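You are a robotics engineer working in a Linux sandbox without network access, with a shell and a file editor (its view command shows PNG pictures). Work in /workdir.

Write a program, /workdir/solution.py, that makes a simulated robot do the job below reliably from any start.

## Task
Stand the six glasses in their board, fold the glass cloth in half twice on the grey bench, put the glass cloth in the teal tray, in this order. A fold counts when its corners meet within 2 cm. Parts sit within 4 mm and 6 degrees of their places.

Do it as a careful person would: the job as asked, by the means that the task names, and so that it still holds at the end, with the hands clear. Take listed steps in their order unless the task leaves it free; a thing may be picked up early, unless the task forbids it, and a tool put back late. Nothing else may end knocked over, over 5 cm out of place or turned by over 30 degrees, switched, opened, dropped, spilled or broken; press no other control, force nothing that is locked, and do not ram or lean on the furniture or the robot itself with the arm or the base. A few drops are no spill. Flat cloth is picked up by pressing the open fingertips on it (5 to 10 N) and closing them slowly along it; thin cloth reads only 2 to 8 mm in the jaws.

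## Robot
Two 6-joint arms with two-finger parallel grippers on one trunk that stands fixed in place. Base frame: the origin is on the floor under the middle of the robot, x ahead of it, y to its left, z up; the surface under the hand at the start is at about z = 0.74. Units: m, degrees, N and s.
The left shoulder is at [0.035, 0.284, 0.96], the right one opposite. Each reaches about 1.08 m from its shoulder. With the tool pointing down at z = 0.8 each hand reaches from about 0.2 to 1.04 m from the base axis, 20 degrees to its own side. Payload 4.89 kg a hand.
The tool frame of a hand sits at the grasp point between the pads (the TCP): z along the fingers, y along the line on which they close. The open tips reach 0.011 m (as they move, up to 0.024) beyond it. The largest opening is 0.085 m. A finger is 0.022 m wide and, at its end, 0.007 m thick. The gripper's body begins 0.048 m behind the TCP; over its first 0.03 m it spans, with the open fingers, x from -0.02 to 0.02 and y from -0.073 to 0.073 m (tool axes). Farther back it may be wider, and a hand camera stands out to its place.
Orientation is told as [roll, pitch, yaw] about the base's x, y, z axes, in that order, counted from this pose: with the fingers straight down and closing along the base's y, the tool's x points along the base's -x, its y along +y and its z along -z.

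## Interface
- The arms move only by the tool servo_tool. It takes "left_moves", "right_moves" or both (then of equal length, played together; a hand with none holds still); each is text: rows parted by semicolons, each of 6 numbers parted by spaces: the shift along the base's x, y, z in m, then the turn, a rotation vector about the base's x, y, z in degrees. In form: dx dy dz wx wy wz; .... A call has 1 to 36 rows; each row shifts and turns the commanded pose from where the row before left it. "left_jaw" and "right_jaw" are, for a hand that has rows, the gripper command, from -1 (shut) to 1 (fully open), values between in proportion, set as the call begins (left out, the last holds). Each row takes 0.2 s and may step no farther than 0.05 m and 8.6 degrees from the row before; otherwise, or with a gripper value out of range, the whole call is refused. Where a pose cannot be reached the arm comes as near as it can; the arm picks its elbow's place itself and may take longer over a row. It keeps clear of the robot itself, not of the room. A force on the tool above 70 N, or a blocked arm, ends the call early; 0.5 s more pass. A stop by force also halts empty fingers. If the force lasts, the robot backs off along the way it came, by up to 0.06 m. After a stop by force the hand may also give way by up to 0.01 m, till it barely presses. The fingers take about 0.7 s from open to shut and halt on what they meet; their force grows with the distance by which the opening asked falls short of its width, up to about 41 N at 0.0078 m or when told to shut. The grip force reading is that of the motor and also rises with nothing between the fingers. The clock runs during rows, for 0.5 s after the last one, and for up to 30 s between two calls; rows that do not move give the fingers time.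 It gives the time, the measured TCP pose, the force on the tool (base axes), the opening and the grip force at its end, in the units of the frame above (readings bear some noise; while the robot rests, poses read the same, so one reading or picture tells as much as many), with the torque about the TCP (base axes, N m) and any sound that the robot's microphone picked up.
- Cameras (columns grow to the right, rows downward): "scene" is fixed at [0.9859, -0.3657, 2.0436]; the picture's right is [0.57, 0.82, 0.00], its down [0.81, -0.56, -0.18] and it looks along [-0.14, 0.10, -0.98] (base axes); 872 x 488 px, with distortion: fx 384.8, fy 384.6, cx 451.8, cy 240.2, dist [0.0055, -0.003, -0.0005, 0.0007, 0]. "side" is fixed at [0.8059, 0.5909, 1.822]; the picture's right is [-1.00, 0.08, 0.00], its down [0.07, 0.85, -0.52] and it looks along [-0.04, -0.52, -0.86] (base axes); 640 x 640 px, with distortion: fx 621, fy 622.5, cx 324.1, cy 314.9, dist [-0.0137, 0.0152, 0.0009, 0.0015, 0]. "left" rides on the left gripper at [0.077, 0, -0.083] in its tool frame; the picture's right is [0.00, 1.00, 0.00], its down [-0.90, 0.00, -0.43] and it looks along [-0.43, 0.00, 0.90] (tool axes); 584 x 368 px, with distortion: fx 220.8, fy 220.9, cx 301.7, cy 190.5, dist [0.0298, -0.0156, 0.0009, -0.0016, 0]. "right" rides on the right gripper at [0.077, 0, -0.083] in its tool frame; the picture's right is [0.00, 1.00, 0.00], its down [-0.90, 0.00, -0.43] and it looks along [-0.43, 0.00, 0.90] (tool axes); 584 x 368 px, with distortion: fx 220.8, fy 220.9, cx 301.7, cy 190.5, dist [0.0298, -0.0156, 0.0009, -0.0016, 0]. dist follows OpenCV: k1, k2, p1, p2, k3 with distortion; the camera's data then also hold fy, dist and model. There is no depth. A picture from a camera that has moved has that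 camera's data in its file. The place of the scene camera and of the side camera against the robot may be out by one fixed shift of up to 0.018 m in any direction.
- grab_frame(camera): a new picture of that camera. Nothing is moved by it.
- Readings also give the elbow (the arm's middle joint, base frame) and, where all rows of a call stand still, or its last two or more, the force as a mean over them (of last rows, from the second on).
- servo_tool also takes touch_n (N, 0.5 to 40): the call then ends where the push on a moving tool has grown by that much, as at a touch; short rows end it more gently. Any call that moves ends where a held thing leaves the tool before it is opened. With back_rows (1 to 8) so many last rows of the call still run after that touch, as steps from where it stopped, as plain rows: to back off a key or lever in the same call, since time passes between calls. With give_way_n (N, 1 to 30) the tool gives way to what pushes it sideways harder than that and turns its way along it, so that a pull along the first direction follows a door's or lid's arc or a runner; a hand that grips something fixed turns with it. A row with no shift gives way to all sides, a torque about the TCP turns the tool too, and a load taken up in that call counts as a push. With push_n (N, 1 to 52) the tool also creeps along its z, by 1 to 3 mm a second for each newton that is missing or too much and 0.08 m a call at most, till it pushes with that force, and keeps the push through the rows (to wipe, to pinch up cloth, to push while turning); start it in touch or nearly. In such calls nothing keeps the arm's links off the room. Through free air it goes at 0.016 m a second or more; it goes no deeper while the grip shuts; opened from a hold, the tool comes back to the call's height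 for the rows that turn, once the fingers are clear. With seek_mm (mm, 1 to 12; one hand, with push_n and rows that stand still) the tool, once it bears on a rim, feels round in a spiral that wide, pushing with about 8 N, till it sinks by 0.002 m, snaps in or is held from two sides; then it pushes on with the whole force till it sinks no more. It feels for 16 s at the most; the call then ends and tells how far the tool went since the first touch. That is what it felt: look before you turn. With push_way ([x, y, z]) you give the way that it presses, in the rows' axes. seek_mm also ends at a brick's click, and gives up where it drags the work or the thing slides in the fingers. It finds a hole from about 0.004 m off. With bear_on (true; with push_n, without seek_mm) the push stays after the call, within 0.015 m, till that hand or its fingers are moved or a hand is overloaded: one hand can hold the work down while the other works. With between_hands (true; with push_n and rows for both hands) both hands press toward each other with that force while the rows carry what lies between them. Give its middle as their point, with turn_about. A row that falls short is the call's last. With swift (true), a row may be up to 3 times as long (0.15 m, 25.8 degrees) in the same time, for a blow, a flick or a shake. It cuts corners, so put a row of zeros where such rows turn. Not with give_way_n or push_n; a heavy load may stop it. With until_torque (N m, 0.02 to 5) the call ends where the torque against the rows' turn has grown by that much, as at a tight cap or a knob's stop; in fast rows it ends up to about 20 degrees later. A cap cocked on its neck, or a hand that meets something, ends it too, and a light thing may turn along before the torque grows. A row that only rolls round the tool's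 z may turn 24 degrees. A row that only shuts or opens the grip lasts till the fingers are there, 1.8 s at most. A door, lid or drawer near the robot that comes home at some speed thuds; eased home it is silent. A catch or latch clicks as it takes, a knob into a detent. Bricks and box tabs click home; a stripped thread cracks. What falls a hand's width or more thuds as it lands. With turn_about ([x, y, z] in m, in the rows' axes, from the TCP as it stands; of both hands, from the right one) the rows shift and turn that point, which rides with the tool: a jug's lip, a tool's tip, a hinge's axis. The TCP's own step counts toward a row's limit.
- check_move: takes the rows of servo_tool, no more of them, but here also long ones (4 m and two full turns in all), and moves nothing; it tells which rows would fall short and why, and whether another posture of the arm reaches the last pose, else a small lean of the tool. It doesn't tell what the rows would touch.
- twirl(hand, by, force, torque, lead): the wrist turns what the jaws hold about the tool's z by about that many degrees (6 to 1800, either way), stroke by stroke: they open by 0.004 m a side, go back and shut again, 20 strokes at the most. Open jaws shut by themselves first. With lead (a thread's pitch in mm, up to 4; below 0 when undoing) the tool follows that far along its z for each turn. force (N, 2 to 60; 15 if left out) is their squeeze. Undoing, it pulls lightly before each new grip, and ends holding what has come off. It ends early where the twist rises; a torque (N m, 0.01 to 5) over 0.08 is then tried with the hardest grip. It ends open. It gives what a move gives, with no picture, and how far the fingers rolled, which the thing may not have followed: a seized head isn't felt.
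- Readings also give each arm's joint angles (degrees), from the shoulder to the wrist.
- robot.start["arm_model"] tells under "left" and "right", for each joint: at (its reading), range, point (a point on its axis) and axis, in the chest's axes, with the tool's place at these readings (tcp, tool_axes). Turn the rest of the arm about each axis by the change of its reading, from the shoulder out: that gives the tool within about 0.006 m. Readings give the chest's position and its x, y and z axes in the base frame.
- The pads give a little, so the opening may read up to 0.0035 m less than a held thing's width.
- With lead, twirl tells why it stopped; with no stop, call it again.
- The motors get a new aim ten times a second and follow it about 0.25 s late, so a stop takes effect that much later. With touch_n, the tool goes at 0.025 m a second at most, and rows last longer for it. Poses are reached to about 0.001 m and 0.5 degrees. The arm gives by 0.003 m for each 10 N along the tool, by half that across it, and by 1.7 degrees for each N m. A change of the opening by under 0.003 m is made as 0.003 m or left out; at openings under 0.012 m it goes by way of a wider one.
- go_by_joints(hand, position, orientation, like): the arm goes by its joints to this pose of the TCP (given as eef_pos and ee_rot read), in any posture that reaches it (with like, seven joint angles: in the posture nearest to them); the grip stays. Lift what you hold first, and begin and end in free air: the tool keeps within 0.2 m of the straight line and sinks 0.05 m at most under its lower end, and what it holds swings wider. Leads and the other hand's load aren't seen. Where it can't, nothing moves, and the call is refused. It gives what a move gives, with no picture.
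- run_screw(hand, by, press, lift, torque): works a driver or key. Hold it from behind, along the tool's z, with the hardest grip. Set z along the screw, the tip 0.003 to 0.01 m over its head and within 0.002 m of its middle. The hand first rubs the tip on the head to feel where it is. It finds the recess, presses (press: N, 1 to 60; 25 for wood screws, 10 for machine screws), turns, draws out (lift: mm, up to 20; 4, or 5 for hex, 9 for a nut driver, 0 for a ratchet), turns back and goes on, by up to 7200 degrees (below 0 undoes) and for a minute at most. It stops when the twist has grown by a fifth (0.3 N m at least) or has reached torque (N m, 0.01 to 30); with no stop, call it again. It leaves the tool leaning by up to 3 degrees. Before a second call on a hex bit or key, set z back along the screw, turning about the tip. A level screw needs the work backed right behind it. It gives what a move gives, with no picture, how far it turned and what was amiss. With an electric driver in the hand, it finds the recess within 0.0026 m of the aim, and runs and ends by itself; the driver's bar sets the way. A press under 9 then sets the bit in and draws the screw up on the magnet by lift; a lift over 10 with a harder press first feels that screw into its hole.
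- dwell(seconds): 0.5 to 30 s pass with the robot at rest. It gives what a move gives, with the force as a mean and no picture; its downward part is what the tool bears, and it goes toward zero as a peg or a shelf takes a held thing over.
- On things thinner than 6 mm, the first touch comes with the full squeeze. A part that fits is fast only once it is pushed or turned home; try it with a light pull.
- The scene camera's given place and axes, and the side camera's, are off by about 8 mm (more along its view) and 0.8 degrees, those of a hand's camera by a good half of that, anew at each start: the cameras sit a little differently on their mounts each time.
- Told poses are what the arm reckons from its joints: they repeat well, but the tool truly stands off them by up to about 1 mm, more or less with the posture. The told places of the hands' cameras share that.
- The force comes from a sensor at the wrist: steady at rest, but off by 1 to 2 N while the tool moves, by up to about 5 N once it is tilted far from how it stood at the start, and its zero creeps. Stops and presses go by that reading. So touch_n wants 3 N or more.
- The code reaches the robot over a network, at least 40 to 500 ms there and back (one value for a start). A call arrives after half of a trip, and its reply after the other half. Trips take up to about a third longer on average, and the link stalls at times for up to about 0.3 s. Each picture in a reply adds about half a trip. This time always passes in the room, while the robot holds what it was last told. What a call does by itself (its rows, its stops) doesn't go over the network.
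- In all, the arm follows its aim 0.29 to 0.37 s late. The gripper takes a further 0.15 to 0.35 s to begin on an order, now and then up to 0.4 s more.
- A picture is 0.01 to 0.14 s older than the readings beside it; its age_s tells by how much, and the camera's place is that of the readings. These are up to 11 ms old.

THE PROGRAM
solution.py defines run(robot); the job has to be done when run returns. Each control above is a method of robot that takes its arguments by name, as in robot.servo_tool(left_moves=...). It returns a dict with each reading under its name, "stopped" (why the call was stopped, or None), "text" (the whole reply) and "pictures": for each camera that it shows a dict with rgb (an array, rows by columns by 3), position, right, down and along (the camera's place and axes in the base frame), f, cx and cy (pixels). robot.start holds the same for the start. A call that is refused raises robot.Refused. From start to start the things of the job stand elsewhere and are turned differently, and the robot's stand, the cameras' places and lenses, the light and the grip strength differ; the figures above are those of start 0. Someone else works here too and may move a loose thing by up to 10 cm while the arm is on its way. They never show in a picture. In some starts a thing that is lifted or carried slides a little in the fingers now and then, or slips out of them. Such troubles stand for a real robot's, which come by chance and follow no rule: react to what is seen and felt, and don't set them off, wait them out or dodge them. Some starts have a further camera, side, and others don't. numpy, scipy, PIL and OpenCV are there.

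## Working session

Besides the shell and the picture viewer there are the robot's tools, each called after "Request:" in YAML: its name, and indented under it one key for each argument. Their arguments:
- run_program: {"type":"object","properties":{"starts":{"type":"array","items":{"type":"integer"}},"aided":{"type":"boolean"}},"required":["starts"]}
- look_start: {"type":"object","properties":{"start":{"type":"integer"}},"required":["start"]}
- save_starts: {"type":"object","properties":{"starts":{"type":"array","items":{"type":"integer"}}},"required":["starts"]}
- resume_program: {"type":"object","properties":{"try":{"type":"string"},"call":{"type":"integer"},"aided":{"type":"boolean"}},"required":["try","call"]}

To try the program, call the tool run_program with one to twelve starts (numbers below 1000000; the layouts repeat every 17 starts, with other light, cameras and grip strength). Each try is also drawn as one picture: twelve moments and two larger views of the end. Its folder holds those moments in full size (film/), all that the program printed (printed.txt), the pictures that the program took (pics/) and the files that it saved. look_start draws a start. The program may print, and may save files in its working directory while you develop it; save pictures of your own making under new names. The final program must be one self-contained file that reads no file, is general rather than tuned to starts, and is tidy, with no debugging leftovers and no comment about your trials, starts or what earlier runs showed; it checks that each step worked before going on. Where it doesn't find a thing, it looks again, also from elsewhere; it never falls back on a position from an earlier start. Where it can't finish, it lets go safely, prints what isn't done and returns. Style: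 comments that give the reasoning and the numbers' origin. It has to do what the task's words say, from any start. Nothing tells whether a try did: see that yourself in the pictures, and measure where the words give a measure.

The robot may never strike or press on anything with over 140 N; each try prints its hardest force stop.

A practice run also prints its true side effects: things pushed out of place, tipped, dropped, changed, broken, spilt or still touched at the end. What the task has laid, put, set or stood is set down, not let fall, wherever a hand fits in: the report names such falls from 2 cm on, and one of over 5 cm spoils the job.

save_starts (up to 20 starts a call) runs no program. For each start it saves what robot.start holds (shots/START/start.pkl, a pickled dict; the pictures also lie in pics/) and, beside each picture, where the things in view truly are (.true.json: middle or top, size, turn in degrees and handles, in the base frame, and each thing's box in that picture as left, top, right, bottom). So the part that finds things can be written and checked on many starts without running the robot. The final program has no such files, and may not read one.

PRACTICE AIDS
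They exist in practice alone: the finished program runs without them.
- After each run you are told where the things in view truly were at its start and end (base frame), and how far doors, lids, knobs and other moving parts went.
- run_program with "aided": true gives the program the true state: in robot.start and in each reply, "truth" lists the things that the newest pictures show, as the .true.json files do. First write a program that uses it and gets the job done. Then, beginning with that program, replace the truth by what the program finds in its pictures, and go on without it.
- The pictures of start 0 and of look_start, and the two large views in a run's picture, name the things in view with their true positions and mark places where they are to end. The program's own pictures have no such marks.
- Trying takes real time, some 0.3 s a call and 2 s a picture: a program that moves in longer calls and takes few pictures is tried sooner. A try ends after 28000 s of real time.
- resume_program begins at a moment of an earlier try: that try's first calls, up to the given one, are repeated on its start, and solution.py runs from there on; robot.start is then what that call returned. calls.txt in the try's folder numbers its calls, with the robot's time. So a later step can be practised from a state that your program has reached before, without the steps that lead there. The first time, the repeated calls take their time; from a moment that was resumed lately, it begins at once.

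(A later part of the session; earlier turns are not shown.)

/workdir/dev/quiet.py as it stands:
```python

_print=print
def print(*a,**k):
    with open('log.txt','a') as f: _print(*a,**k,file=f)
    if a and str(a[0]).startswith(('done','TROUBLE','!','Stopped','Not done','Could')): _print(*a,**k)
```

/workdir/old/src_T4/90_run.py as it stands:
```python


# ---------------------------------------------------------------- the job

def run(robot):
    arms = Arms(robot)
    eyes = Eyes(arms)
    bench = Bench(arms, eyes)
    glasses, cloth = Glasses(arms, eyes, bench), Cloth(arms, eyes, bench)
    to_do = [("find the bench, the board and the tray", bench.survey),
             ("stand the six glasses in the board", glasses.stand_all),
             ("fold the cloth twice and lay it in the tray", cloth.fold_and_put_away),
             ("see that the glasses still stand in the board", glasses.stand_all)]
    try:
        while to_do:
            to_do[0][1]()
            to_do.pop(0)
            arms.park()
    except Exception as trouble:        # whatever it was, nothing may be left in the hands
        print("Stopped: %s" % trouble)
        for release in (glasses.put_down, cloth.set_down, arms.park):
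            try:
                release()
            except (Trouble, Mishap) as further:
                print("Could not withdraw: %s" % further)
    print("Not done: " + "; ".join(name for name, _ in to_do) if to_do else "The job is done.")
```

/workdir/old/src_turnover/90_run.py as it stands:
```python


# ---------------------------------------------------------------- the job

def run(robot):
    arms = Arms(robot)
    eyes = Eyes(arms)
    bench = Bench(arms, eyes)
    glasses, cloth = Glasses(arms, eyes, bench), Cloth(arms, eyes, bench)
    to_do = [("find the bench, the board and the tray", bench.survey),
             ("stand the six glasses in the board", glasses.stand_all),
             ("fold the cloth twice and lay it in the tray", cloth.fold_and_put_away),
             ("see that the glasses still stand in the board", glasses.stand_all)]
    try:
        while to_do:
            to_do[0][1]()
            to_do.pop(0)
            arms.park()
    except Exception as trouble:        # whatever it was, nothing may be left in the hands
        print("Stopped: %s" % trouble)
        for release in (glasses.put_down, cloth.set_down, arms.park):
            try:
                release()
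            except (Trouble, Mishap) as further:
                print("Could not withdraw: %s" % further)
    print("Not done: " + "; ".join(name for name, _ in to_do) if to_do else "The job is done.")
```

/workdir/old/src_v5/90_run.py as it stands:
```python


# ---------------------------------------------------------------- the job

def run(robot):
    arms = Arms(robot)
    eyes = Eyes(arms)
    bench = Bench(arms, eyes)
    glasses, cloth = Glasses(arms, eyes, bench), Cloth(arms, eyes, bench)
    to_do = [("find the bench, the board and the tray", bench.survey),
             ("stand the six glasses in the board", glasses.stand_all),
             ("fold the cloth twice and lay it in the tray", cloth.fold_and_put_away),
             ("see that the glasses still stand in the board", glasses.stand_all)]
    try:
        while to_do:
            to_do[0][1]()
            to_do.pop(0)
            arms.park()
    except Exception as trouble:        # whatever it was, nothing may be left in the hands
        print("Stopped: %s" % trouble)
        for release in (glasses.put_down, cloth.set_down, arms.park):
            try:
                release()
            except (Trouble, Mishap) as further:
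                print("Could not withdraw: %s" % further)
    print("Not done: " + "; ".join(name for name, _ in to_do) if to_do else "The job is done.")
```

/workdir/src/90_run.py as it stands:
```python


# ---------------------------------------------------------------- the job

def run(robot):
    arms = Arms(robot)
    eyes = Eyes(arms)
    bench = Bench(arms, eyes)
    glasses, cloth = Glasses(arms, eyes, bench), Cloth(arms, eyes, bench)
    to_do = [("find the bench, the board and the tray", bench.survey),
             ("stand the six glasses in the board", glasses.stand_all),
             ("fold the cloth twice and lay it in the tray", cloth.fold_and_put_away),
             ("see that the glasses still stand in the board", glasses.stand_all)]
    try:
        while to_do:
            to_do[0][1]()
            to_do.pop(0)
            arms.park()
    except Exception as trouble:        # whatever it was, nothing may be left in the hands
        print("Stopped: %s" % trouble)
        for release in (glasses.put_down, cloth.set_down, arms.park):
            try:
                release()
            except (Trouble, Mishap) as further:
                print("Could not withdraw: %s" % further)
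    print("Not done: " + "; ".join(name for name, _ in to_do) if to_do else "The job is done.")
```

```bash
cd /workdir; ls; wc -l src/*.py; ls dev | head -80; cat dev/b.sh
```

```text
__pycache__
dev
log.txt
looks.jsonl
old
pics
runs
shots
solution.py
src
start0
   286 src/10_core.py
   248 src/20_cam.py
   206 src/30_bench.py
   412 src/40_glasses.py
   156 src/50_sheet.py
   558 src/60_cloth.py
    26 src/90_run.py
  1892 total
aid.py
b.sh
base0.py
build.sh
cdev.py
cl.py
cl.sh
dist.py
e1.py
ed.py
f2s.py
last.py
lay.py
lay2.py
lib.py
mkstate.py
mock.py
mock2.py
mock3.py
mock4.py
mont.py
mt.py
ps.py
ps2.py
qg.py
quiet.py
show.py
state.py
t1.py
t2.py
t_cl.py
t_lay.py
t_room.py
t_tray.py
v1.py
v2.py
x.py
x_chk.py
x_chk2.py
x_clear.py
x_f2.py
x_glass.py
#!/bin/bash
cd /workdir; bash dev/build.sh src/90_run.py dev/quiet.py dev/aid.py dev/state.py dev/cdev.py ${1:-dev/x.py}
python3 - <<'P'
import ast,glob,collections
t=ast.parse(''.join(open(f).read() for f in sorted(glob.glob('/workdir/src/*.py'))))
def names(body):
    for n in body:
        if isinstance(n,(ast.FunctionDef,ast.ClassDef)): yield n.name
        if isinstance(n,ast.Assign): yield from (x.id for k in n.targets for x in ast.walk(k) if isinstance(x,ast.Name))
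for b in [t.body]+[n.body for n in t.body if isinstance(n,ast.ClassDef)]:
    d=[k for k,v in collections.Counter(names(b)).items() if v>1]
    if d: print('DUPLICATE',d)
P
python3 -m pyflakes solution.py 2>/dev/null | head
```

```bash
cd /workdir; cat src/10_core.py
```

```text
import itertools
import math

import cv2
import numpy as np
from scipy import ndimage
from scipy.optimize import least_squares
from scipy.spatial.transform import Rotation

HANDS = ("left", "right")
SIDE = {"left": 1.0, "right": -1.0}
OTHER = {"left": "right", "right": "left"}

# From the robot's description.
TOP = 0.74                                  # the bench top
OPEN = 0.085                                # the largest opening
TOOL_DOWN = np.diag([-1.0, 1.0, -1.0])      # the tool's axes with the fingers straight down
CAMERA = np.array([0.077, 0.0, -0.083])     # a hand's camera in the tool's axes

# The things of the job, as measured.
BENCH = (0.68, 1.18)
BOARD = (0.196, 0.132, 0.02)
HOLE_PITCH, HOLE_DEPTH = 0.064, 0.014
GLASS_HEIGHT, RIM_RADIUS, FOOT_RADIUS = 0.06, 0.02275, 0.017
TRAY = (0.30, 0.23, 0.025)
TRAY_FLOOR = TOP + 0.004
LONG, SHORT = 0.432, 0.294                  # the cloth's sides
CHECK = 0.049                               # the pitch of its red lines; one lies on each middle line


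class Trouble(Exception):
    """A step that cannot be done; the text says why."""


class Mishap(Exception):
    """A step that went wrong and can be tried anew."""


# ---------------------------------------------------------------- geometry

def norm(v):
    return float(np.linalg.norm(v))


def unit(v):
    v = np.asarray(v, float)
    return v / max(norm(v), 1e-9)


def heading(degrees):
    return np.array([math.cos(math.radians(degrees)), math.sin(math.radians(degrees))])


def bearing(v):
    return math.degrees(math.atan2(v[1], v[0]))


def across(v):
    return np.array([-v[1], v[0]])


def wrap(degrees, period=360.0):
    return (degrees + period / 2) % period - period / 2


def nearest_turn(degrees, near, period=360.0):
    return near + wrap(degrees - near, period)


def at(xy, z):
    """Points of the plane (one or many) lifted to height z."""
    xy = np.asarray(xy, float)[..., :2]
    return np.concatenate([xy, np.broadcast_to(np.asarray(z, float), xy.shape[:-1])[..., None]], -1)


def rectangle(place, size):
    """Corners, counter-clockwise, of a rectangle at (x, y, bearing of its first side)."""
    signs = np.array([(1, 1), (-1, 1), (-1, -1), (1, -1)]) * np.array(size[:2]) / 2
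    along = heading(place[2])
    return np.asarray(place[:2]) + signs[:, :1] * along + signs[:, 1:] * across(along)


# A hand's pose is six numbers: the TCP, the lean (the way in which the fingers swing out of the
# vertical, as long as its angle in degrees) and the yaw. The yaw is not wrapped, so it tells which way
# round to turn. The jaws close across heading(yaw), and the camera sits on the side of -heading(yaw).

def pose(xy, z, yaw=0.0, lean=(0.0, 0.0)):
    return np.array([xy[0], xy[1], z, lean[0], lean[1], yaw], float)


def swing(lean):
    """The rotation that swings a downward axis out by a lean."""
    return Rotation.from_rotvec([lean[1], -lean[0], 0.0], degrees=True)


def turn_of(p):
    return swing(p[3:5]) * Rotation.from_euler("z", p[5], degrees=True)


def axes(p):
    """The tool's axes (columns) at a pose."""
    return turn_of(p).as_matrix() @ TOOL_DOWN


def shifted(p, xy=(0.0, 0.0), up=0.0):
    return p + np.array([xy[0], xy[1], up, 0, 0, 0])


def raised(p, up):
    return shifted(p, up=up)


def pitch_of(p):
    """How far the fingers swing away from the camera's side."""
    return float(p[3:5] @ heading(p[5]))


def placed(point, in_tool, yaw, lean):
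    """The pose that brings a point of the tool to a point of the room."""
    p = pose(point, point[2], yaw, lean)
    p[:3] -= axes(p) @ np.asarray(in_tool, float)
    return p


def tip_reach(opening):
    """How far the fingertips stand beyond the TCP: they swing forward as they close (measured by touch)."""
    return float(np.interp(opening, [0, 0.02, 0.043, 0.066, OPEN], [0.024, 0.0236, 0.0217, 0.017, 0.011]))


def finger_boxes(opening):
    """Both fingers as boxes (ranges of x, y, z) in the tool's axes; the links are judged from pictures."""
    half, end = opening / 2, tip_reach(opening)
    finger = [((-0.011, 0.011), (half - 0.001, half + 0.008), (end - 0.015, end)),
              ((-0.012, 0.012), (half - 0.001, half + 0.013), (end - 0.038, end - 0.015)),
              ((-0.016, 0.016), (half - 0.001, half + 0.024), (end - 0.055, end - 0.038)),
              ((-0.020, 0.020), (half - 0.003, half + 0.034), (end - 0.075, end - 0.055))]
    return finger + [(x, (-y[1], -y[0]), z) for x, y, z in finger]


# ---------------------------------------------------------------- the arms

class Linkage:
    """Reach of one arm in the posture that it starts in, from the link lengths in arm_model."""

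    def __init__(self, hand, start):
        model = start["arm_model"][hand]
        points = np.array(model["point"]) + start["chest position"]
        self.side = SIDE[hand]
        self.base = points[0]
        lift_axis = np.array(model["axis"][1])
        upper = points[3] - points[1]
        self.span = norm(upper - lift_axis * (upper @ lift_axis)) + norm(points[4] - points[3])
        self.offset = abs((points[5] - self.base) @ lift_axis)
        to_tcp = np.array(model["tcp"]) + start["chest position"] - points[5]
        self.tool = abs(to_tcp @ np.array(model["axis"][6]))
        self.knuckle = math.sqrt(to_tcp @ to_tcp - self.tool ** 2)

    def outward(self, xy):
        return unit(np.asarray(xy)[:2] - self.base[:2])

    def reaches(self, p, spare=0.01):
        """True if the elbow stays a little bent, the last joint within 170 of its 175 degrees, and the
        wrist (0.06 m thick from its middle) above the glasses."""
        z = axes(p)[:, 2]
        wrist = p[:3] - self.tool * z
        out = (wrist - self.base)[:2]
        turn = bearing(out) + self.side * math.degrees(math.asin(min(1.0, self.offset / norm(out))))
        normal = at(across(heading(turn)), 0.0)
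        joint = wrist - self.knuckle * unit(np.cross(z, normal)) + self.side * self.offset * normal
        return norm(joint - self.base) <= self.span - spare and abs(p[5] - turn) <= 170.0 and joint[2] >= TOP + 0.13

    def eased(self, point, in_tool, yaw, lean=(0.0, 0.0), most=50):
        """Like placed, with the fingers swung outward as far as it takes to reach; None if that fails."""
        for degrees in range(0, most + 1, 2):
            p = placed(point, in_tool, yaw, np.asarray(lean) + degrees * self.outward(point))
            if self.reaches(p, 0.015):
                return p
        return None


class Arms:
    """Moves both hands along way points and keeps the newest readings."""

    def __init__(self, robot):
        self.robot = robot
        self.reading = robot.start
        self.linkage = {h: Linkage(h, robot.start) for h in HANDS}
        self.aim = {h: np.zeros(6) for h in HANDS}
        self.resync()

    def measured(self, hand):
        turn = Rotation.from_euler("xyz", self.reading[hand + "_ee_rot"], degrees=True)
        down = turn.apply([0.0, 0.0, -1.0])
        lean = unit(down[:2]) * math.degrees(math.atan2(norm(down[:2]), -down[2]))
        yaw = bearing((swing(lean).inv() * turn).apply([1.0, 0.0, 0.0]))
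        place = self.reading[hand + "_eef_pos"]
        return pose(place, place[2], nearest_turn(yaw, self.aim[hand][5]), lean)

    def width(self, hand):
        return self.reading[hand + "_grip_width"]

    def force(self, hand):
        return np.array(self.reading.get(hand + "_mean force", self.reading[hand + "_contact_force"]))

    def resync(self, hands=HANDS):
        """Takes the resting pose in free air as the commanded one, so that errors do not add up."""
        for h in hands:
            self.aim[h] = self.measured(h)

    def go(self, ways, speed=0.23, opening=None, wait=0, ramp=1, **options):
        """Moves the hands through their way points together; returns why it was stopped, or None.

        ways maps a hand to one pose or a list of poses (lists of equal length). speed is in m/s,
        opening (m, by hand) is set as the move begins, wait adds so many rows at rest, and the speed
        builds up and dies down over ramp rows, which keeps what is carried from swinging.
        """
        tracks = {h: np.vstack([self.aim[h], np.reshape(w, (-1, 6))]) for h, w in ways.items()}
        # A row lasts 0.2 s and may hold 0.05 m and 8.6 degrees; 7 leaves room for turns about two axes.
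        legs = np.max([np.maximum(np.linalg.norm(np.diff(t[:, :3], axis=0), axis=1) / (0.2 * speed),
                                  np.linalg.norm(np.diff(t[:, 3:], axis=0), axis=1) / 7.0)
                       for t in tracks.values()], axis=0)
        knots = np.concatenate([[0.0], np.cumsum(legs + 1e-9)])
        pace = np.ones(0)
        while pace.sum() < knots[-1] - 1e-6:
            row = np.arange(1, len(pace) + 2)
            pace = np.minimum(1.0, np.minimum(row, row[::-1]) / (ramp + 1))
        marks = np.concatenate([[0.0], np.cumsum(pace) / max(pace.sum(), 1e-9) * knots[-1],
                                [knots[-1]] * (wait if len(pace) else max(wait, 1))])
        poses = {h: np.stack([np.interp(marks, knots, t[:, k]) for k in range(6)], 1) for h, t in tracks.items()}
        jaws = {h + "_jaw": float(np.clip(2 * w / OPEN - 1, -1, 1)) for h, w in (opening or {}).items()}
        for first in range(0, len(marks) - 1, 36):
            part = {h: p[first:first + 37] for h, p in poses.items()}
            rows = {h + "_moves": self.rows(p) for h, p in part.items()}
            try:
                self.reading = self.robot.servo_tool(**rows, **jaws, **options)
            except self.robot.Refused as refusal:
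                raise Mishap("a move was refused: %s" % refusal) from None
            stopped = self.reading["stopped"] or ("out of reach" in self.reading["text"] and "an arm fell short") or None
            for h, p in part.items():
                self.aim[h] = p[-1].copy()
                if stopped or "push_n" in options:
                    # The robot has put the commanded pose where the tool got to, less the arm's give
                    # of 0.3 mm for each newton.
                    self.aim[h][:3] = self.measured(h)[:3]
                    self.aim[h][2] -= 0.0003 * max(0.0, self.force(h)[2])
                    if stopped and np.ptp(p[:, 3:], axis=0).max() > 0.1:
                        self.aim[h][5] = self.yaw_after_stop(h, p)
                        self.aim[h][3:] = self.measured(h)[3:]
            if stopped:
                return stopped
            jaws = {}
        return None

    def yaw_after_stop(self, hand, poses):
        """The yaw of the row that a stopped hand got to, which tells the whole turns in its reading."""
        now = self.measured(hand)
        return min(poses[:, 5], key=lambda yaw: abs(wrap(yaw - now[5])))

    @staticmethod
    def rows(poses):
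        steps = [np.r_[b[:3] - a[:3], (turn_of(b) * turn_of(a).inv()).as_rotvec(degrees=True)]
                 for a, b in zip(poses, poses[1:])]
        return ";".join(" ".join("%.6f" % v for v in step) for step in steps)

    def grip(self, opening, wait=4, **options):
        """Sets the opening of the hands named, at rest."""
        return self.go({h: self.aim[h] for h in opening}, opening=opening, wait=wait, **options)

    def travel(self, goals, opening=None, clear=TOP + 0.12):
        """Takes empty hands to poses: first up to the height that clears everything, last down."""
        if not goals:
            return

        def lifted(hand, p):
            higher = self.linkage[hand].eased(at(p, clear), (0, 0, 0), p[5], p[3:5]) if p[2] < clear else None
            return p if higher is None else higher

        ways = {h: [lifted(h, self.aim[h]), lifted(h, p), p] for h, p in goals.items()}
        stopped = self.go(ways, opening=opening, wait=1)
        self.resync(goals)
        if stopped:
            raise Mishap("an arm was stopped on its way: " + stopped)

    def park(self, hands=HANDS):
        """Draws the hands back to their own sides, short of the bench and out of the other's way."""
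        self.travel({h: pose((0.40, 0.42 * SIDE[h]), TOP + 0.30) for h in hands})
```

```bash
cd /workdir; cat src/20_cam.py src/30_bench.py
```

```text
# ---------------------------------------------------------------- the cameras

class View:
    """One picture of a hand's camera, with the camera's place and the picture's colours.

    Colours are told as tints, logarithms of ratios of the channels against those of the bench's grey.
    Shade does not change them: wood reads yellow above 0.6, the cloth about 0.12, a glass about -0.15,
    and the tray reads red far below 0.
    """

    def __init__(self, hand, picture, tool, opening):
        self.hand, self.tool, self.opening = hand, tool, opening
        self.rgb = cv2.GaussianBlur(np.asarray(picture["rgb"])[..., :3].astype(np.float32), (0, 0), 0.6)
        self.focal = np.array([picture["f"], picture.get("fy", picture["f"])], float)
        self.centre = np.array([picture["cx"], picture["cy"]], float)
        self.dist = np.array(picture.get("dist", np.zeros(5)), float)
        self.told_place = np.array(picture["position"], float)
        told = np.stack([picture["right"], picture["down"], picture["along"]], 1)
        self.told_axes = Rotation.from_matrix(told).as_matrix()
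        self.set_mount(np.zeros(6))

    def set_mount(self, mount):
        """Corrects the told place by a shift (m) and a turn (radians) in the camera's axes."""
        self.place = self.told_place + self.told_axes @ mount[:3]
        self.axes = self.told_axes @ Rotation.from_rotvec(mount[3:]).as_matrix()

    def develop(self, grey):
        """Works out the tints, and the pixels that tell something: not black, not the hand's own fingers."""
        balanced = self.rgb / grey
        log = np.log(balanced + 4.0)
        self.yellow = (log[..., 0] + log[..., 1]) / 2 - log[..., 2]
        self.red = log[..., 0] - log[..., 1]
        self.light = balanced.mean(2) / np.percentile(balanced.mean(2), 75)
        self.unhidden = np.ones(self.light.shape, bool)
        self.unhidden[int(0.89 * len(self.light)):] = False         # the palm fills the lowest tenth
        self.clear = self.unhidden & (cv2.GaussianBlur(self.light, (0, 0), 1.0) > 0.2)
        for box in finger_boxes(self.opening):
            self.hide(self.tool[:3] + np.array(list(itertools.product(*box))) @ axes(self.tool).T)

    def hide(self, vertices, margin=4):
        """Takes the pixels of a convex body, and a margin round it, out of those that count."""
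        body = np.zeros(self.light.shape, np.uint8)
        cv2.fillConvexPoly(body, cv2.convexHull(self.project(vertices).astype(np.int32)), 1)
        self.unhidden &= cv2.dilate(body, np.ones((2 * margin + 1,) * 2, np.uint8)) == 0
        self.clear &= self.unhidden

    def project(self, points):
        """Pixels of points; those behind the camera or far outside its field go off the picture."""
        q = (np.asarray(points, float) - self.place) @ self.axes
        depth = np.maximum(q[..., 2], 1e-6)
        x, y = np.clip(q[..., 0] / depth, -9, 9), np.clip(q[..., 1] / depth, -9, 9)
        r2 = np.minimum(x * x + y * y, 3.0)             # the lens model holds to the picture's corners
        k1, k2, p1, p2, k3 = self.dist
        radial = 1 + r2 * (k1 + r2 * (k2 + r2 * k3))
        pixel = np.stack([x * radial + 2 * p1 * x * y + p2 * (r2 + 2 * x * x),
                          y * radial + p1 * (r2 + 2 * y * y) + 2 * p2 * x * y], -1) * self.focal + self.centre
        return np.where(q[..., 2:] > 1e-3, pixel, -1000.0)

    def shadow(self, points, z=TOP):
        """Where the lines of sight through points meet the level plane at height z."""
        ray = np.asarray(points, float) - self.place
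        return self.place[:2] + ray[..., :2] * (z - self.place[2]) / np.minimum(ray[..., 2:], -1e-3)

    @staticmethod
    def sample(image, pixels):
        """Values of an image at pixels; zero off the picture."""
        pixels = np.asarray(pixels, np.float32)
        flat = pixels.reshape(-1, 2)
        count = len(flat)
        flat = np.vstack([flat, np.zeros((1024 - count % 1024, 2), np.float32)]).reshape(-1, 1024, 2)
        got = cv2.remap(np.asarray(image, np.float32), flat, None, cv2.INTER_LINEAR)
        return got.reshape((-1,) + image.shape[2:])[:count].reshape(pixels.shape[:-1] + image.shape[2:])


class Grid:
    """Square cells on a level plane; a map on it has x down its rows and y along its columns."""

    def __init__(self, low, high, cell):
        self.low, self.cell = np.array(low, float), cell
        self.shape = tuple(np.ceil((np.array(high) - self.low) / cell).astype(int))
        self.xy = np.moveaxis(np.indices(self.shape), 0, -1) * cell + self.low

    def index(self, xy):
        return (np.asarray(xy)[..., :2] - self.low) / self.cell

    def read(self, image, xy, outside=0.0):
        where = np.moveaxis(self.index(xy), -1, 0)
        got = ndimage.map_coordinates(np.asarray(image, np.float32), where.reshape(2, -1), order=1, cval=outside)
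        return got.reshape(where.shape[1:])

    def peak(self, image):
        return self.xy[np.unravel_index(np.argmax(image), self.shape)]

    def fill(self, polygon):
        mask = np.zeros(self.shape, np.uint8)
        cv2.fillPoly(mask, [np.round(self.index(polygon)[:, ::-1] * 16).astype(np.int32)], 1, shift=4)
        return mask.astype(bool)

    def depth(self, mask):
        """The distance to a mask's border: above zero inside it, below zero outside."""
        if mask.all() or not mask.any():
            return np.where(mask, 1.0, -1.0)
        return (ndimage.distance_transform_edt(mask) - ndimage.distance_transform_edt(~mask)) * self.cell

    def mosaic(self, views, image_of, z, valid_of=lambda view: view.clear):
        """The mean of the views' images on the plane at height z, and the cells that any of them saw."""
        total, weight = np.zeros(self.shape), np.zeros(self.shape)
        points = at(self.xy, z)
        for view in views:
            pixels = view.project(points)
            # A view counts by the pixels that it spends on a cell.
            share = (view.sample(valid_of(view), pixels) > 0.99) / np.linalg.norm(points - view.place, axis=2) ** 3
            total += share * view.sample(image_of(view), pixels)
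            weight += share
        return total / np.maximum(weight, 1e-9), weight > 0


class Eyes:
    """Takes the pictures, and keeps each camera's mount and the colour that it gives the bench."""

    # The middle of what the fingers leave free lies 10 degrees from the tool's axis.
    SIGHT = np.array([-math.sin(math.radians(10)), 0.0, math.cos(math.radians(10))])

    def __init__(self, arms):
        self.arms = arms
        self.mount = {h: np.zeros(6) for h in HANDS}
        self.grey = {}

    def look(self, hand):
        picture = self.arms.robot.grab_frame(camera=hand)["pictures"][hand]
        view = View(hand, picture, self.arms.measured(hand), self.arms.width(hand))
        view.set_mount(self.mount[hand])
        if hand not in self.grey:
            # The bench fills most of what lies before the robot, so the median is its colour.
            pixels = view.project(at(Grid((0.6, -0.4), (1.05, 0.4), 0.005).xy, TOP))
            rgb = view.sample(view.rgb, pixels).reshape(-1, 3)
            rgb = rgb[rgb.mean(1) > 0.5 * np.percentile(rgb.mean(1), 90)]
            self.grey[hand] = np.median(rgb / rgb.mean(1, keepdims=True), axis=0).astype(np.float32)
        view.develop(self.grey[hand])
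        return view

    def viewpoint(self, hand, target, distance, yaw, slant=(0.0, 0.0)):
        """A pose that shows a point: from straight above, or aslant and from farther where the reach asks it."""
        for farther in np.arange(0.0, 0.5, 0.05):
            p = self.arms.linkage[hand].eased(target, CAMERA + (distance + farther) * self.SIGHT, yaw,
                                              np.asarray(slant) - 10 * heading(yaw), 36)
            if p is not None:
                return p
        return None

    def look_at(self, hand, target, distance, yaw=None, slant=(0.0, 0.0)):
        """Takes a camera over a point and looks; it keeps to the yaw, or its own, unless another shows it better."""
        wanted = self.arms.aim[hand][5] if yaw is None else yaw
        ideal = np.asarray(target) - distance * swing(slant).apply([0.0, 0.0, -1.0])
        poses = [self.viewpoint(hand, target, distance, wanted + turn, slant) for turn in range(-180, 181, 30)]
        poses = [p for p in poses if p is not None]
        if not poses:
            raise Mishap("the %s camera cannot be brought to look at %s" % (hand, np.round(target, 2)))
        per_degree = 0.0002 if yaw is None else 0.002
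        best = min(poses, key=lambda p: norm(p[:3] + axes(p) @ CAMERA - ideal) + per_degree * abs(p[5] - wanted))
        self.arms.travel({hand: best}, {hand: OPEN})
        return self.look(hand)


# ---------------------------------------------------------------- fitting a body's outline to pictures

def outline_of(view, vertices):
    """Points on the outline of a convex body in a view: each as a mix of the vertices, its pixel and its normal."""
    flat = view.shadow(vertices)
    hull = cv2.convexHull(flat.astype(np.float32), returnPoints=False)[:, 0]
    hull = np.append(hull, hull[0])
    lengths = np.concatenate([[0.0], np.cumsum(np.linalg.norm(np.diff(flat[hull], axis=0), axis=1))])
    every = 3.0 * norm(at(flat.mean(0), TOP) - view.place) / view.focal[0]      # about three pixels
    marks = np.interp(np.arange(every / 2, lengths[-1], every), lengths, np.arange(len(hull)))
    side, part = marks.astype(int), (marks % 1)[:, None]
    first, second = np.eye(len(vertices))[hull[side]], np.eye(len(vertices))[hull[side + 1]]
    mix = first * (1 - part) + second * part
    pixels = view.project(mix @ vertices)
    along = view.project((mix + 0.01 * (second - first)) @ vertices) - pixels
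    along /= np.maximum(np.linalg.norm(along, axis=1, keepdims=True), 1e-9)
    return mix, pixels, np.stack([-along[:, 1], along[:, 0]], 1)


def best_shift(views, vertices, tint_of, span):
    """Tries a body all over a square of the plane; gives how well its outline fits at best, and the shift."""
    shifts = at(Grid((-span, -span), (span + 0.001, span + 0.001), 0.004).xy.reshape(-1, 2), 0.0)
    total, count = np.zeros(len(shifts)), 10.0
    for view in views:
        mix, _, normals = outline_of(view, vertices)
        pixels = view.project(mix @ vertices + shifts[:, None])
        probes = np.stack([pixels - 2.5 * normals, pixels + 2.5 * normals])
        inner, outer = view.sample(cv2.GaussianBlur(tint_of(view), (0, 0), 1.2), probes)
        valid = view.sample(view.clear, probes).min(0) > 0.99
        total += np.sum(valid * np.clip((inner - outer) / 0.07, -1.0, 1.0), axis=1)
        count += valid.sum(1)
    best = np.argmax(total / count)
    return (total / count)[best], shifts[best]


def outline_steps(view, vertices, tint_of, reach):
    """Looks for the step in tint across the outline of a convex body, up to reach pixels to either side.

    tint_of(view) is higher on the body than round it. It gives, for the points of the outline that the view
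    shows: their mix of the vertices, their outward normals, the pixels of the strongest step, and its height.
    """
    mix, pixels, normals = outline_of(view, vertices)
    along = normals[:, ::-1] * [1, -1]
    offsets = np.arange(-reach - 3, reach + 3.01, 0.5)
    probes = (pixels[:, None, None] + offsets[:, None, None] * normals[:, None, None]
              + np.array([-1.5, 0.0, 1.5])[:, None] * along[:, None, None])
    valid = view.sample(view.clear, probes).min(2) > 0.99
    # The slope of a smoothed profile, scaled so that a sharp step gives its height.
    steps = -2.5 * math.sqrt(2 * math.pi) * ndimage.gaussian_filter1d(
        view.sample(tint_of(view), probes).mean(2), 2.5, axis=1, order=1, mode="nearest")
    valid = ndimage.minimum_filter1d(valid, 11, axis=1)
    best = np.argmax(np.where(valid, steps, -1.0)[:, 6:-6], axis=1) + 6
    rows = np.arange(len(best))
    before, here, after = (steps[rows, best + k] for k in (-1, 0, 1))
    fine = np.clip((after - before) / np.maximum(2 * (2 * here - before - after), 1e-9), -1, 1)
    shown = valid[:, len(offsets) // 2] & (np.abs(normals).sum(1) > 0.5)
    found = pixels + (offsets[best] + 0.5 * fine)[:, None] * normals
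    return mix[shown], normals[shown], found[shown], here[shown]


def fit_outline(views, body, guess, spread, tint_of, least_step, reaches):
    """Moves the numbers of body(numbers) -> vertices till its outline lies on the steps in all views.

    spread is how far each number may well be off its guess. It gives the numbers and the share of the
    visible outline that lies on a step; that share is 0 if little of the outline is in view.
    """
    guess, spread = np.asarray(guess, float), np.asarray(spread, float)
    change = np.zeros(len(guess))
    for reach in reaches:
        found = [outline_steps(view, body(guess + change * spread), tint_of, reach) for view in views]
        strong = np.concatenate([steps for _, _, _, steps in found]) > least_step

        def misses(change):
            vertices = body(guess + change * spread)
            return np.concatenate([np.sum((view.project(mix @ vertices) - pixels) * normals, axis=1)
                                   for view, (mix, normals, pixels, _) in zip(views, found)])

        if strong.sum() < 8:
            return guess, 0.0
        change = least_squares(lambda c: np.r_[misses(c)[strong], 0.5 * c], change, loss="cauchy",
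                               f_scale=max(0.6, reach / 4)).x
    return guess + change * spread, float(np.mean(strong & (np.abs(misses(change)) < 1.5)))


# ---------------------------------------------------------------- what is on the bench

def box_vertices(place, size):
    corners = rectangle(place, size)
    return np.vstack([at(corners, TOP), at(corners, TOP + size[2])])


def holes_of(place):
    along = heading(place[2])
    return [place[:2] + HOLE_PITCH * (i * along + j * across(along)) for i in (-1, 0, 1) for j in (-0.5, 0.5)]


def circle(radius):
    return radius * np.array([heading(a) for a in range(0, 360, 12)])


def wooden(view):
    return view.yellow


def teal(view):
    return -view.red


def glassy(view):
    return -view.yellow


def fit_board(views, guess, reaches=(16, 8, 4, 3)):
    return fit_outline(views, lambda p: box_vertices(p, BOARD), guess, (0.02, 0.02, 8.0), wooden, 0.2, reaches)


def glass_vertices(middle, lean=(0.0, 0.0), part=1.0):
    """A glass, or that part of it next to the rim, as a cone: by its middle and the way its mouth leans."""
    cone = np.vstack([at(circle(RIM_RADIUS), GLASS_HEIGHT / 2),
                      at(circle(RIM_RADIUS + part * (FOOT_RADIUS - RIM_RADIUS)), GLASS_HEIGHT * (0.5 - part))])
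    return middle + swing(-np.asarray(lean)).apply(cone)


def fit_rim(views, xy, foot=TOP, span=0.0):
    """A standing glass within span of xy, by its top quarter: lower down the wall mirrors the bench."""
    collar = glass_vertices((0.0, 0.0, foot + GLASS_HEIGHT / 2), part=0.25)
    xy = xy + best_shift(views, collar + at(xy, 0.0), glassy, span)[1][:2]
    return fit_outline(views, lambda p: collar + at(p, 0.0), xy, (0.02, 0.02), glassy, 0.03, (5, 3))


class Bench:
    """Where the bench's edges, the board and the tray are, and maps of what lies between them."""

    def __init__(self, arms, eyes):
        self.arms, self.eyes = arms, eyes
        self.grid = Grid((0.25, -0.85), (1.35, 0.8), 0.004)
        self.edge = self.left = self.board = self.tray = None

    def survey(self):
        """The first look round: finds the furniture, then how each camera truly sits on its mount."""
        views = []
        for aside in (0.28, 0.18, 0.38):
            views += self.overview(HANDS, aside)
            if self.find_edges(views) and self.find_board(views) and self.find_tray(views):
                break
        else:
            raise Trouble("the bench, the board and the tray were not all found")
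        self.arms.park(["left"])
        self.tray = self.calibrate("right", views, self.tray, TRAY, teal, 0.3)
        self.arms.park(["right"])
        self.board = self.calibrate("left", views, self.board, BOARD, wooden, 0.2)
        self.find_edges(views)

    def overview(self, hands, aside=0.28):
        """Pictures from 0.45 m up, each hand over its own half of the bench, near and far."""
        views = []
        for x in (0.57, 0.9):
            self.arms.travel({h: self.eyes.viewpoint(h, (x, aside * SIDE[h], TOP), 0.45, 0.0, (12.0, 0.0))
                              for h in hands}, {h: OPEN for h in hands})
            views += [self.eyes.look(h) for h in hands]
        return views

    def calibrate(self, hand, overviews, place, size, tint_of, distance):
        """Fits a camera's mount and a box's place together, to views of the box from all round."""
        views = [view for view in overviews if view.hand == hand]

        def body(numbers):
            self.eyes.mount[hand] = numbers[3:]
            for view in views:
                view.set_mount(numbers[3:])
            return box_vertices(numbers[:3], size)

        for _ in range(2):
            for farther, yaw in ((1.0, 80.0), (1.5, 10.0), (1.1, -40.0), (1.0, -110.0)):
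                views.append(self.eyes.look_at(hand, at(place, TOP + size[2]), distance * farther, yaw))
            # The description gives a hand's camera 4 to 5 mm and about half a degree of error.
            numbers, share = fit_outline(views, body, np.r_[place, np.zeros(6)],
                                         [0.02, 0.02, 8.0] + [0.004] * 3 + [0.008] * 3, tint_of, 0.2, (16, 8, 4, 3))
            print("calibrated", hand, numbers, share)  # DEV
            if share > 0.7:
                return numbers[:3]
            views = self.overview([hand])
            place = self.find_rectangle(views, tint_of, size)
            if place is None:
                break
        raise Trouble("the %s camera could not be calibrated" % hand)

    def find_edges(self, views):
        """The bench's near and left edges: where the dark floor ends. The robot stands square to it."""
        light, seen = self.grid.mosaic(views, lambda v: v.light, TOP, lambda v: v.unhidden)
        x, y = self.grid.xy[:, 0, 0], self.grid.xy[0, :, 1]
        seen = ndimage.minimum_filter(seen, 7)

        def strongest(axis, sign, ticks, strip):
            slope = np.where(seen, sign * ndimage.gaussian_filter(light, 1.0, order=(1 - axis, axis)), 0.0)
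            profile = np.median(np.compress(strip, slope, 1 - axis), 1 - axis) * (ticks > 0.3) * (ticks < 0.75)
            k = int(np.argmax(profile))
            if profile[k] < 0.015:
                return None
            # The light top bleeds into the dark floor by about 7 mm.
            return float(np.average(ticks[k - 2:k + 3], weights=np.maximum(profile[k - 2:k + 3], 0.0))) + 0.007 * sign

        self.edge = strongest(0, 1, x, np.abs(y) < 0.4) or self.edge
        if self.edge is not None:
            self.left = strongest(1, -1, y, (x > self.edge + 0.05) & (x < self.edge + 0.45)) or self.left
        return self.edge is not None and self.left is not None

    def top(self, margin=0.0, grid=None):
        """The cells of the bench top."""
        middle = (self.edge + BENCH[0] / 2, self.left - BENCH[1] / 2, 0.0)
        return (grid or self.grid).fill(rectangle(middle, np.array(BENCH) - 2 * margin))

    def find_rectangle(self, views, tint_of, size):
        """The place of a box that is strongly tinted and has none of that tint round it, or None."""
        evidence, seen = self.grid.mosaic(views, lambda v: np.clip(tint_of(v) / 0.1 - 3, -1, 1), TOP + size[2])
        evidence = np.where(self.top() & seen, evidence, -1.0)
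        stamp = Grid((-0.224, -0.224), (0.226, 0.226), self.grid.cell)
        best = (0.0, None)
        for angle in range(-90, 90, 3):
            inside = stamp.fill(rectangle((0, 0, angle), size))
            ring = stamp.fill(rectangle((0, 0, angle), np.array(size) + 0.05)) & ~inside
            score = cv2.filter2D(evidence, -1, (inside / inside.sum() - ring / ring.sum()) / 2)
            if score.max() > best[0]:
                best = (score.max(), np.r_[self.grid.peak(score), angle])
        print("rectangle %.2f" % best[0])  # DEV
        # 1 is a perfect match; bare bench gives 0, and the board with all its glasses 0.3 to 0.5.
        if best[0] < 0.15:
            return None
        return fit_outline(views, lambda p: box_vertices(p, size), best[1], (0.02, 0.02, 8.0), tint_of, 0.2, (8, 4))[0]

    def find_board(self, views):
        self.board = self.find_rectangle(views, wooden, BOARD)
        return self.board is not None

    def find_tray(self, views):
        self.tray = self.find_rectangle(views, teal, TRAY)
        return self.tray is not None

    def check_tray(self):
        """Looks at the tray again, as it may have been moved."""
        view = self.eyes.look_at("right", at(self.tray, TOP), 0.36, 0.0)
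        place, share = fit_outline([view], lambda p: box_vertices(p, TRAY), self.tray, (0.02, 0.02, 8.0), teal, 0.2, (16, 8, 4))
        print("  tray", place - self.tray, share)  # DEV
        if share < 0.6:
            place = self.find_rectangle([view] + self.overview(["right"]), teal, TRAY)
        if place is None:
            raise Trouble("the tray was not found")
        self.tray = place

    def in_tray(self, points):
        """The share of the points that lie within the tray."""
        return np.mean(self.grid.read(self.grid.fill(rectangle(self.tray, TRAY)), points) > 0.5)

    def glass_spots(self, views):
        """Places on the bench that are bluer than what is round them, as a glass is; the clearest first."""
        def bluish(view):
            return np.clip(-view.yellow, -0.01, 0.1) * (ndimage.minimum_filter(view.red, 7) > -0.25)

        # The tray and the wall behind it are bluish too, so the search ends there.
        tint = self.grid.mosaic(views, bluish, TOP + 0.04)[0] * self.top(-0.01) * (self.grid.xy[..., 1] > self.tray[1])
        score = ndimage.gaussian_filter(tint, 2.5) - ndimage.gaussian_filter(tint, 8.0)
        spots = []
        # From straight above a glass scores only about 0.02; bare bench stays under 0.007.
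        while score.max() > 0.009 and len(spots) < 12:
            spots.append(self.grid.peak(score))
            score[np.linalg.norm(self.grid.xy - spots[-1], axis=2) < 0.045] = 0.0
        return spots

    def cloth_map(self, views, grid, z):
        """How much each cell looks like cloth (0 to 1), and which cells were seen."""
        def creamy(view):
            # Where the picture is burnt out the tint is lost; nothing but the cloth is that light.
            return np.maximum(np.clip(view.yellow / 0.115, 0.0, 1.0), (view.rgb.max(2) > 248) & (view.light > 1.2))

        likeness, seen = grid.mosaic(views, creamy, z)
        beside_board = ~grid.fill(rectangle(self.board, np.array(BOARD) + 0.03))
        # Cloth may hang a little over the bench's near and left edges; the floor that is seen there is dim.
        on_top = self.top(0.002, grid)
        overhanging = (self.top(-0.05, grid) & ((grid.xy[..., 0] < self.edge + 0.004) | (grid.xy[..., 1] > self.left - 0.004))
                       & (grid.mosaic(views, lambda view: view.light, z)[0] > 0.7))
        return likeness * (on_top | overhanging) * beside_board, seen | ~on_top


def largest_patch(mask):
    labels, count = ndimage.label(mask)
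    if not count:
        return mask
    return ndimage.binary_fill_holes(labels == 1 + np.argmax(np.bincount(labels.ravel())[1:]))
```

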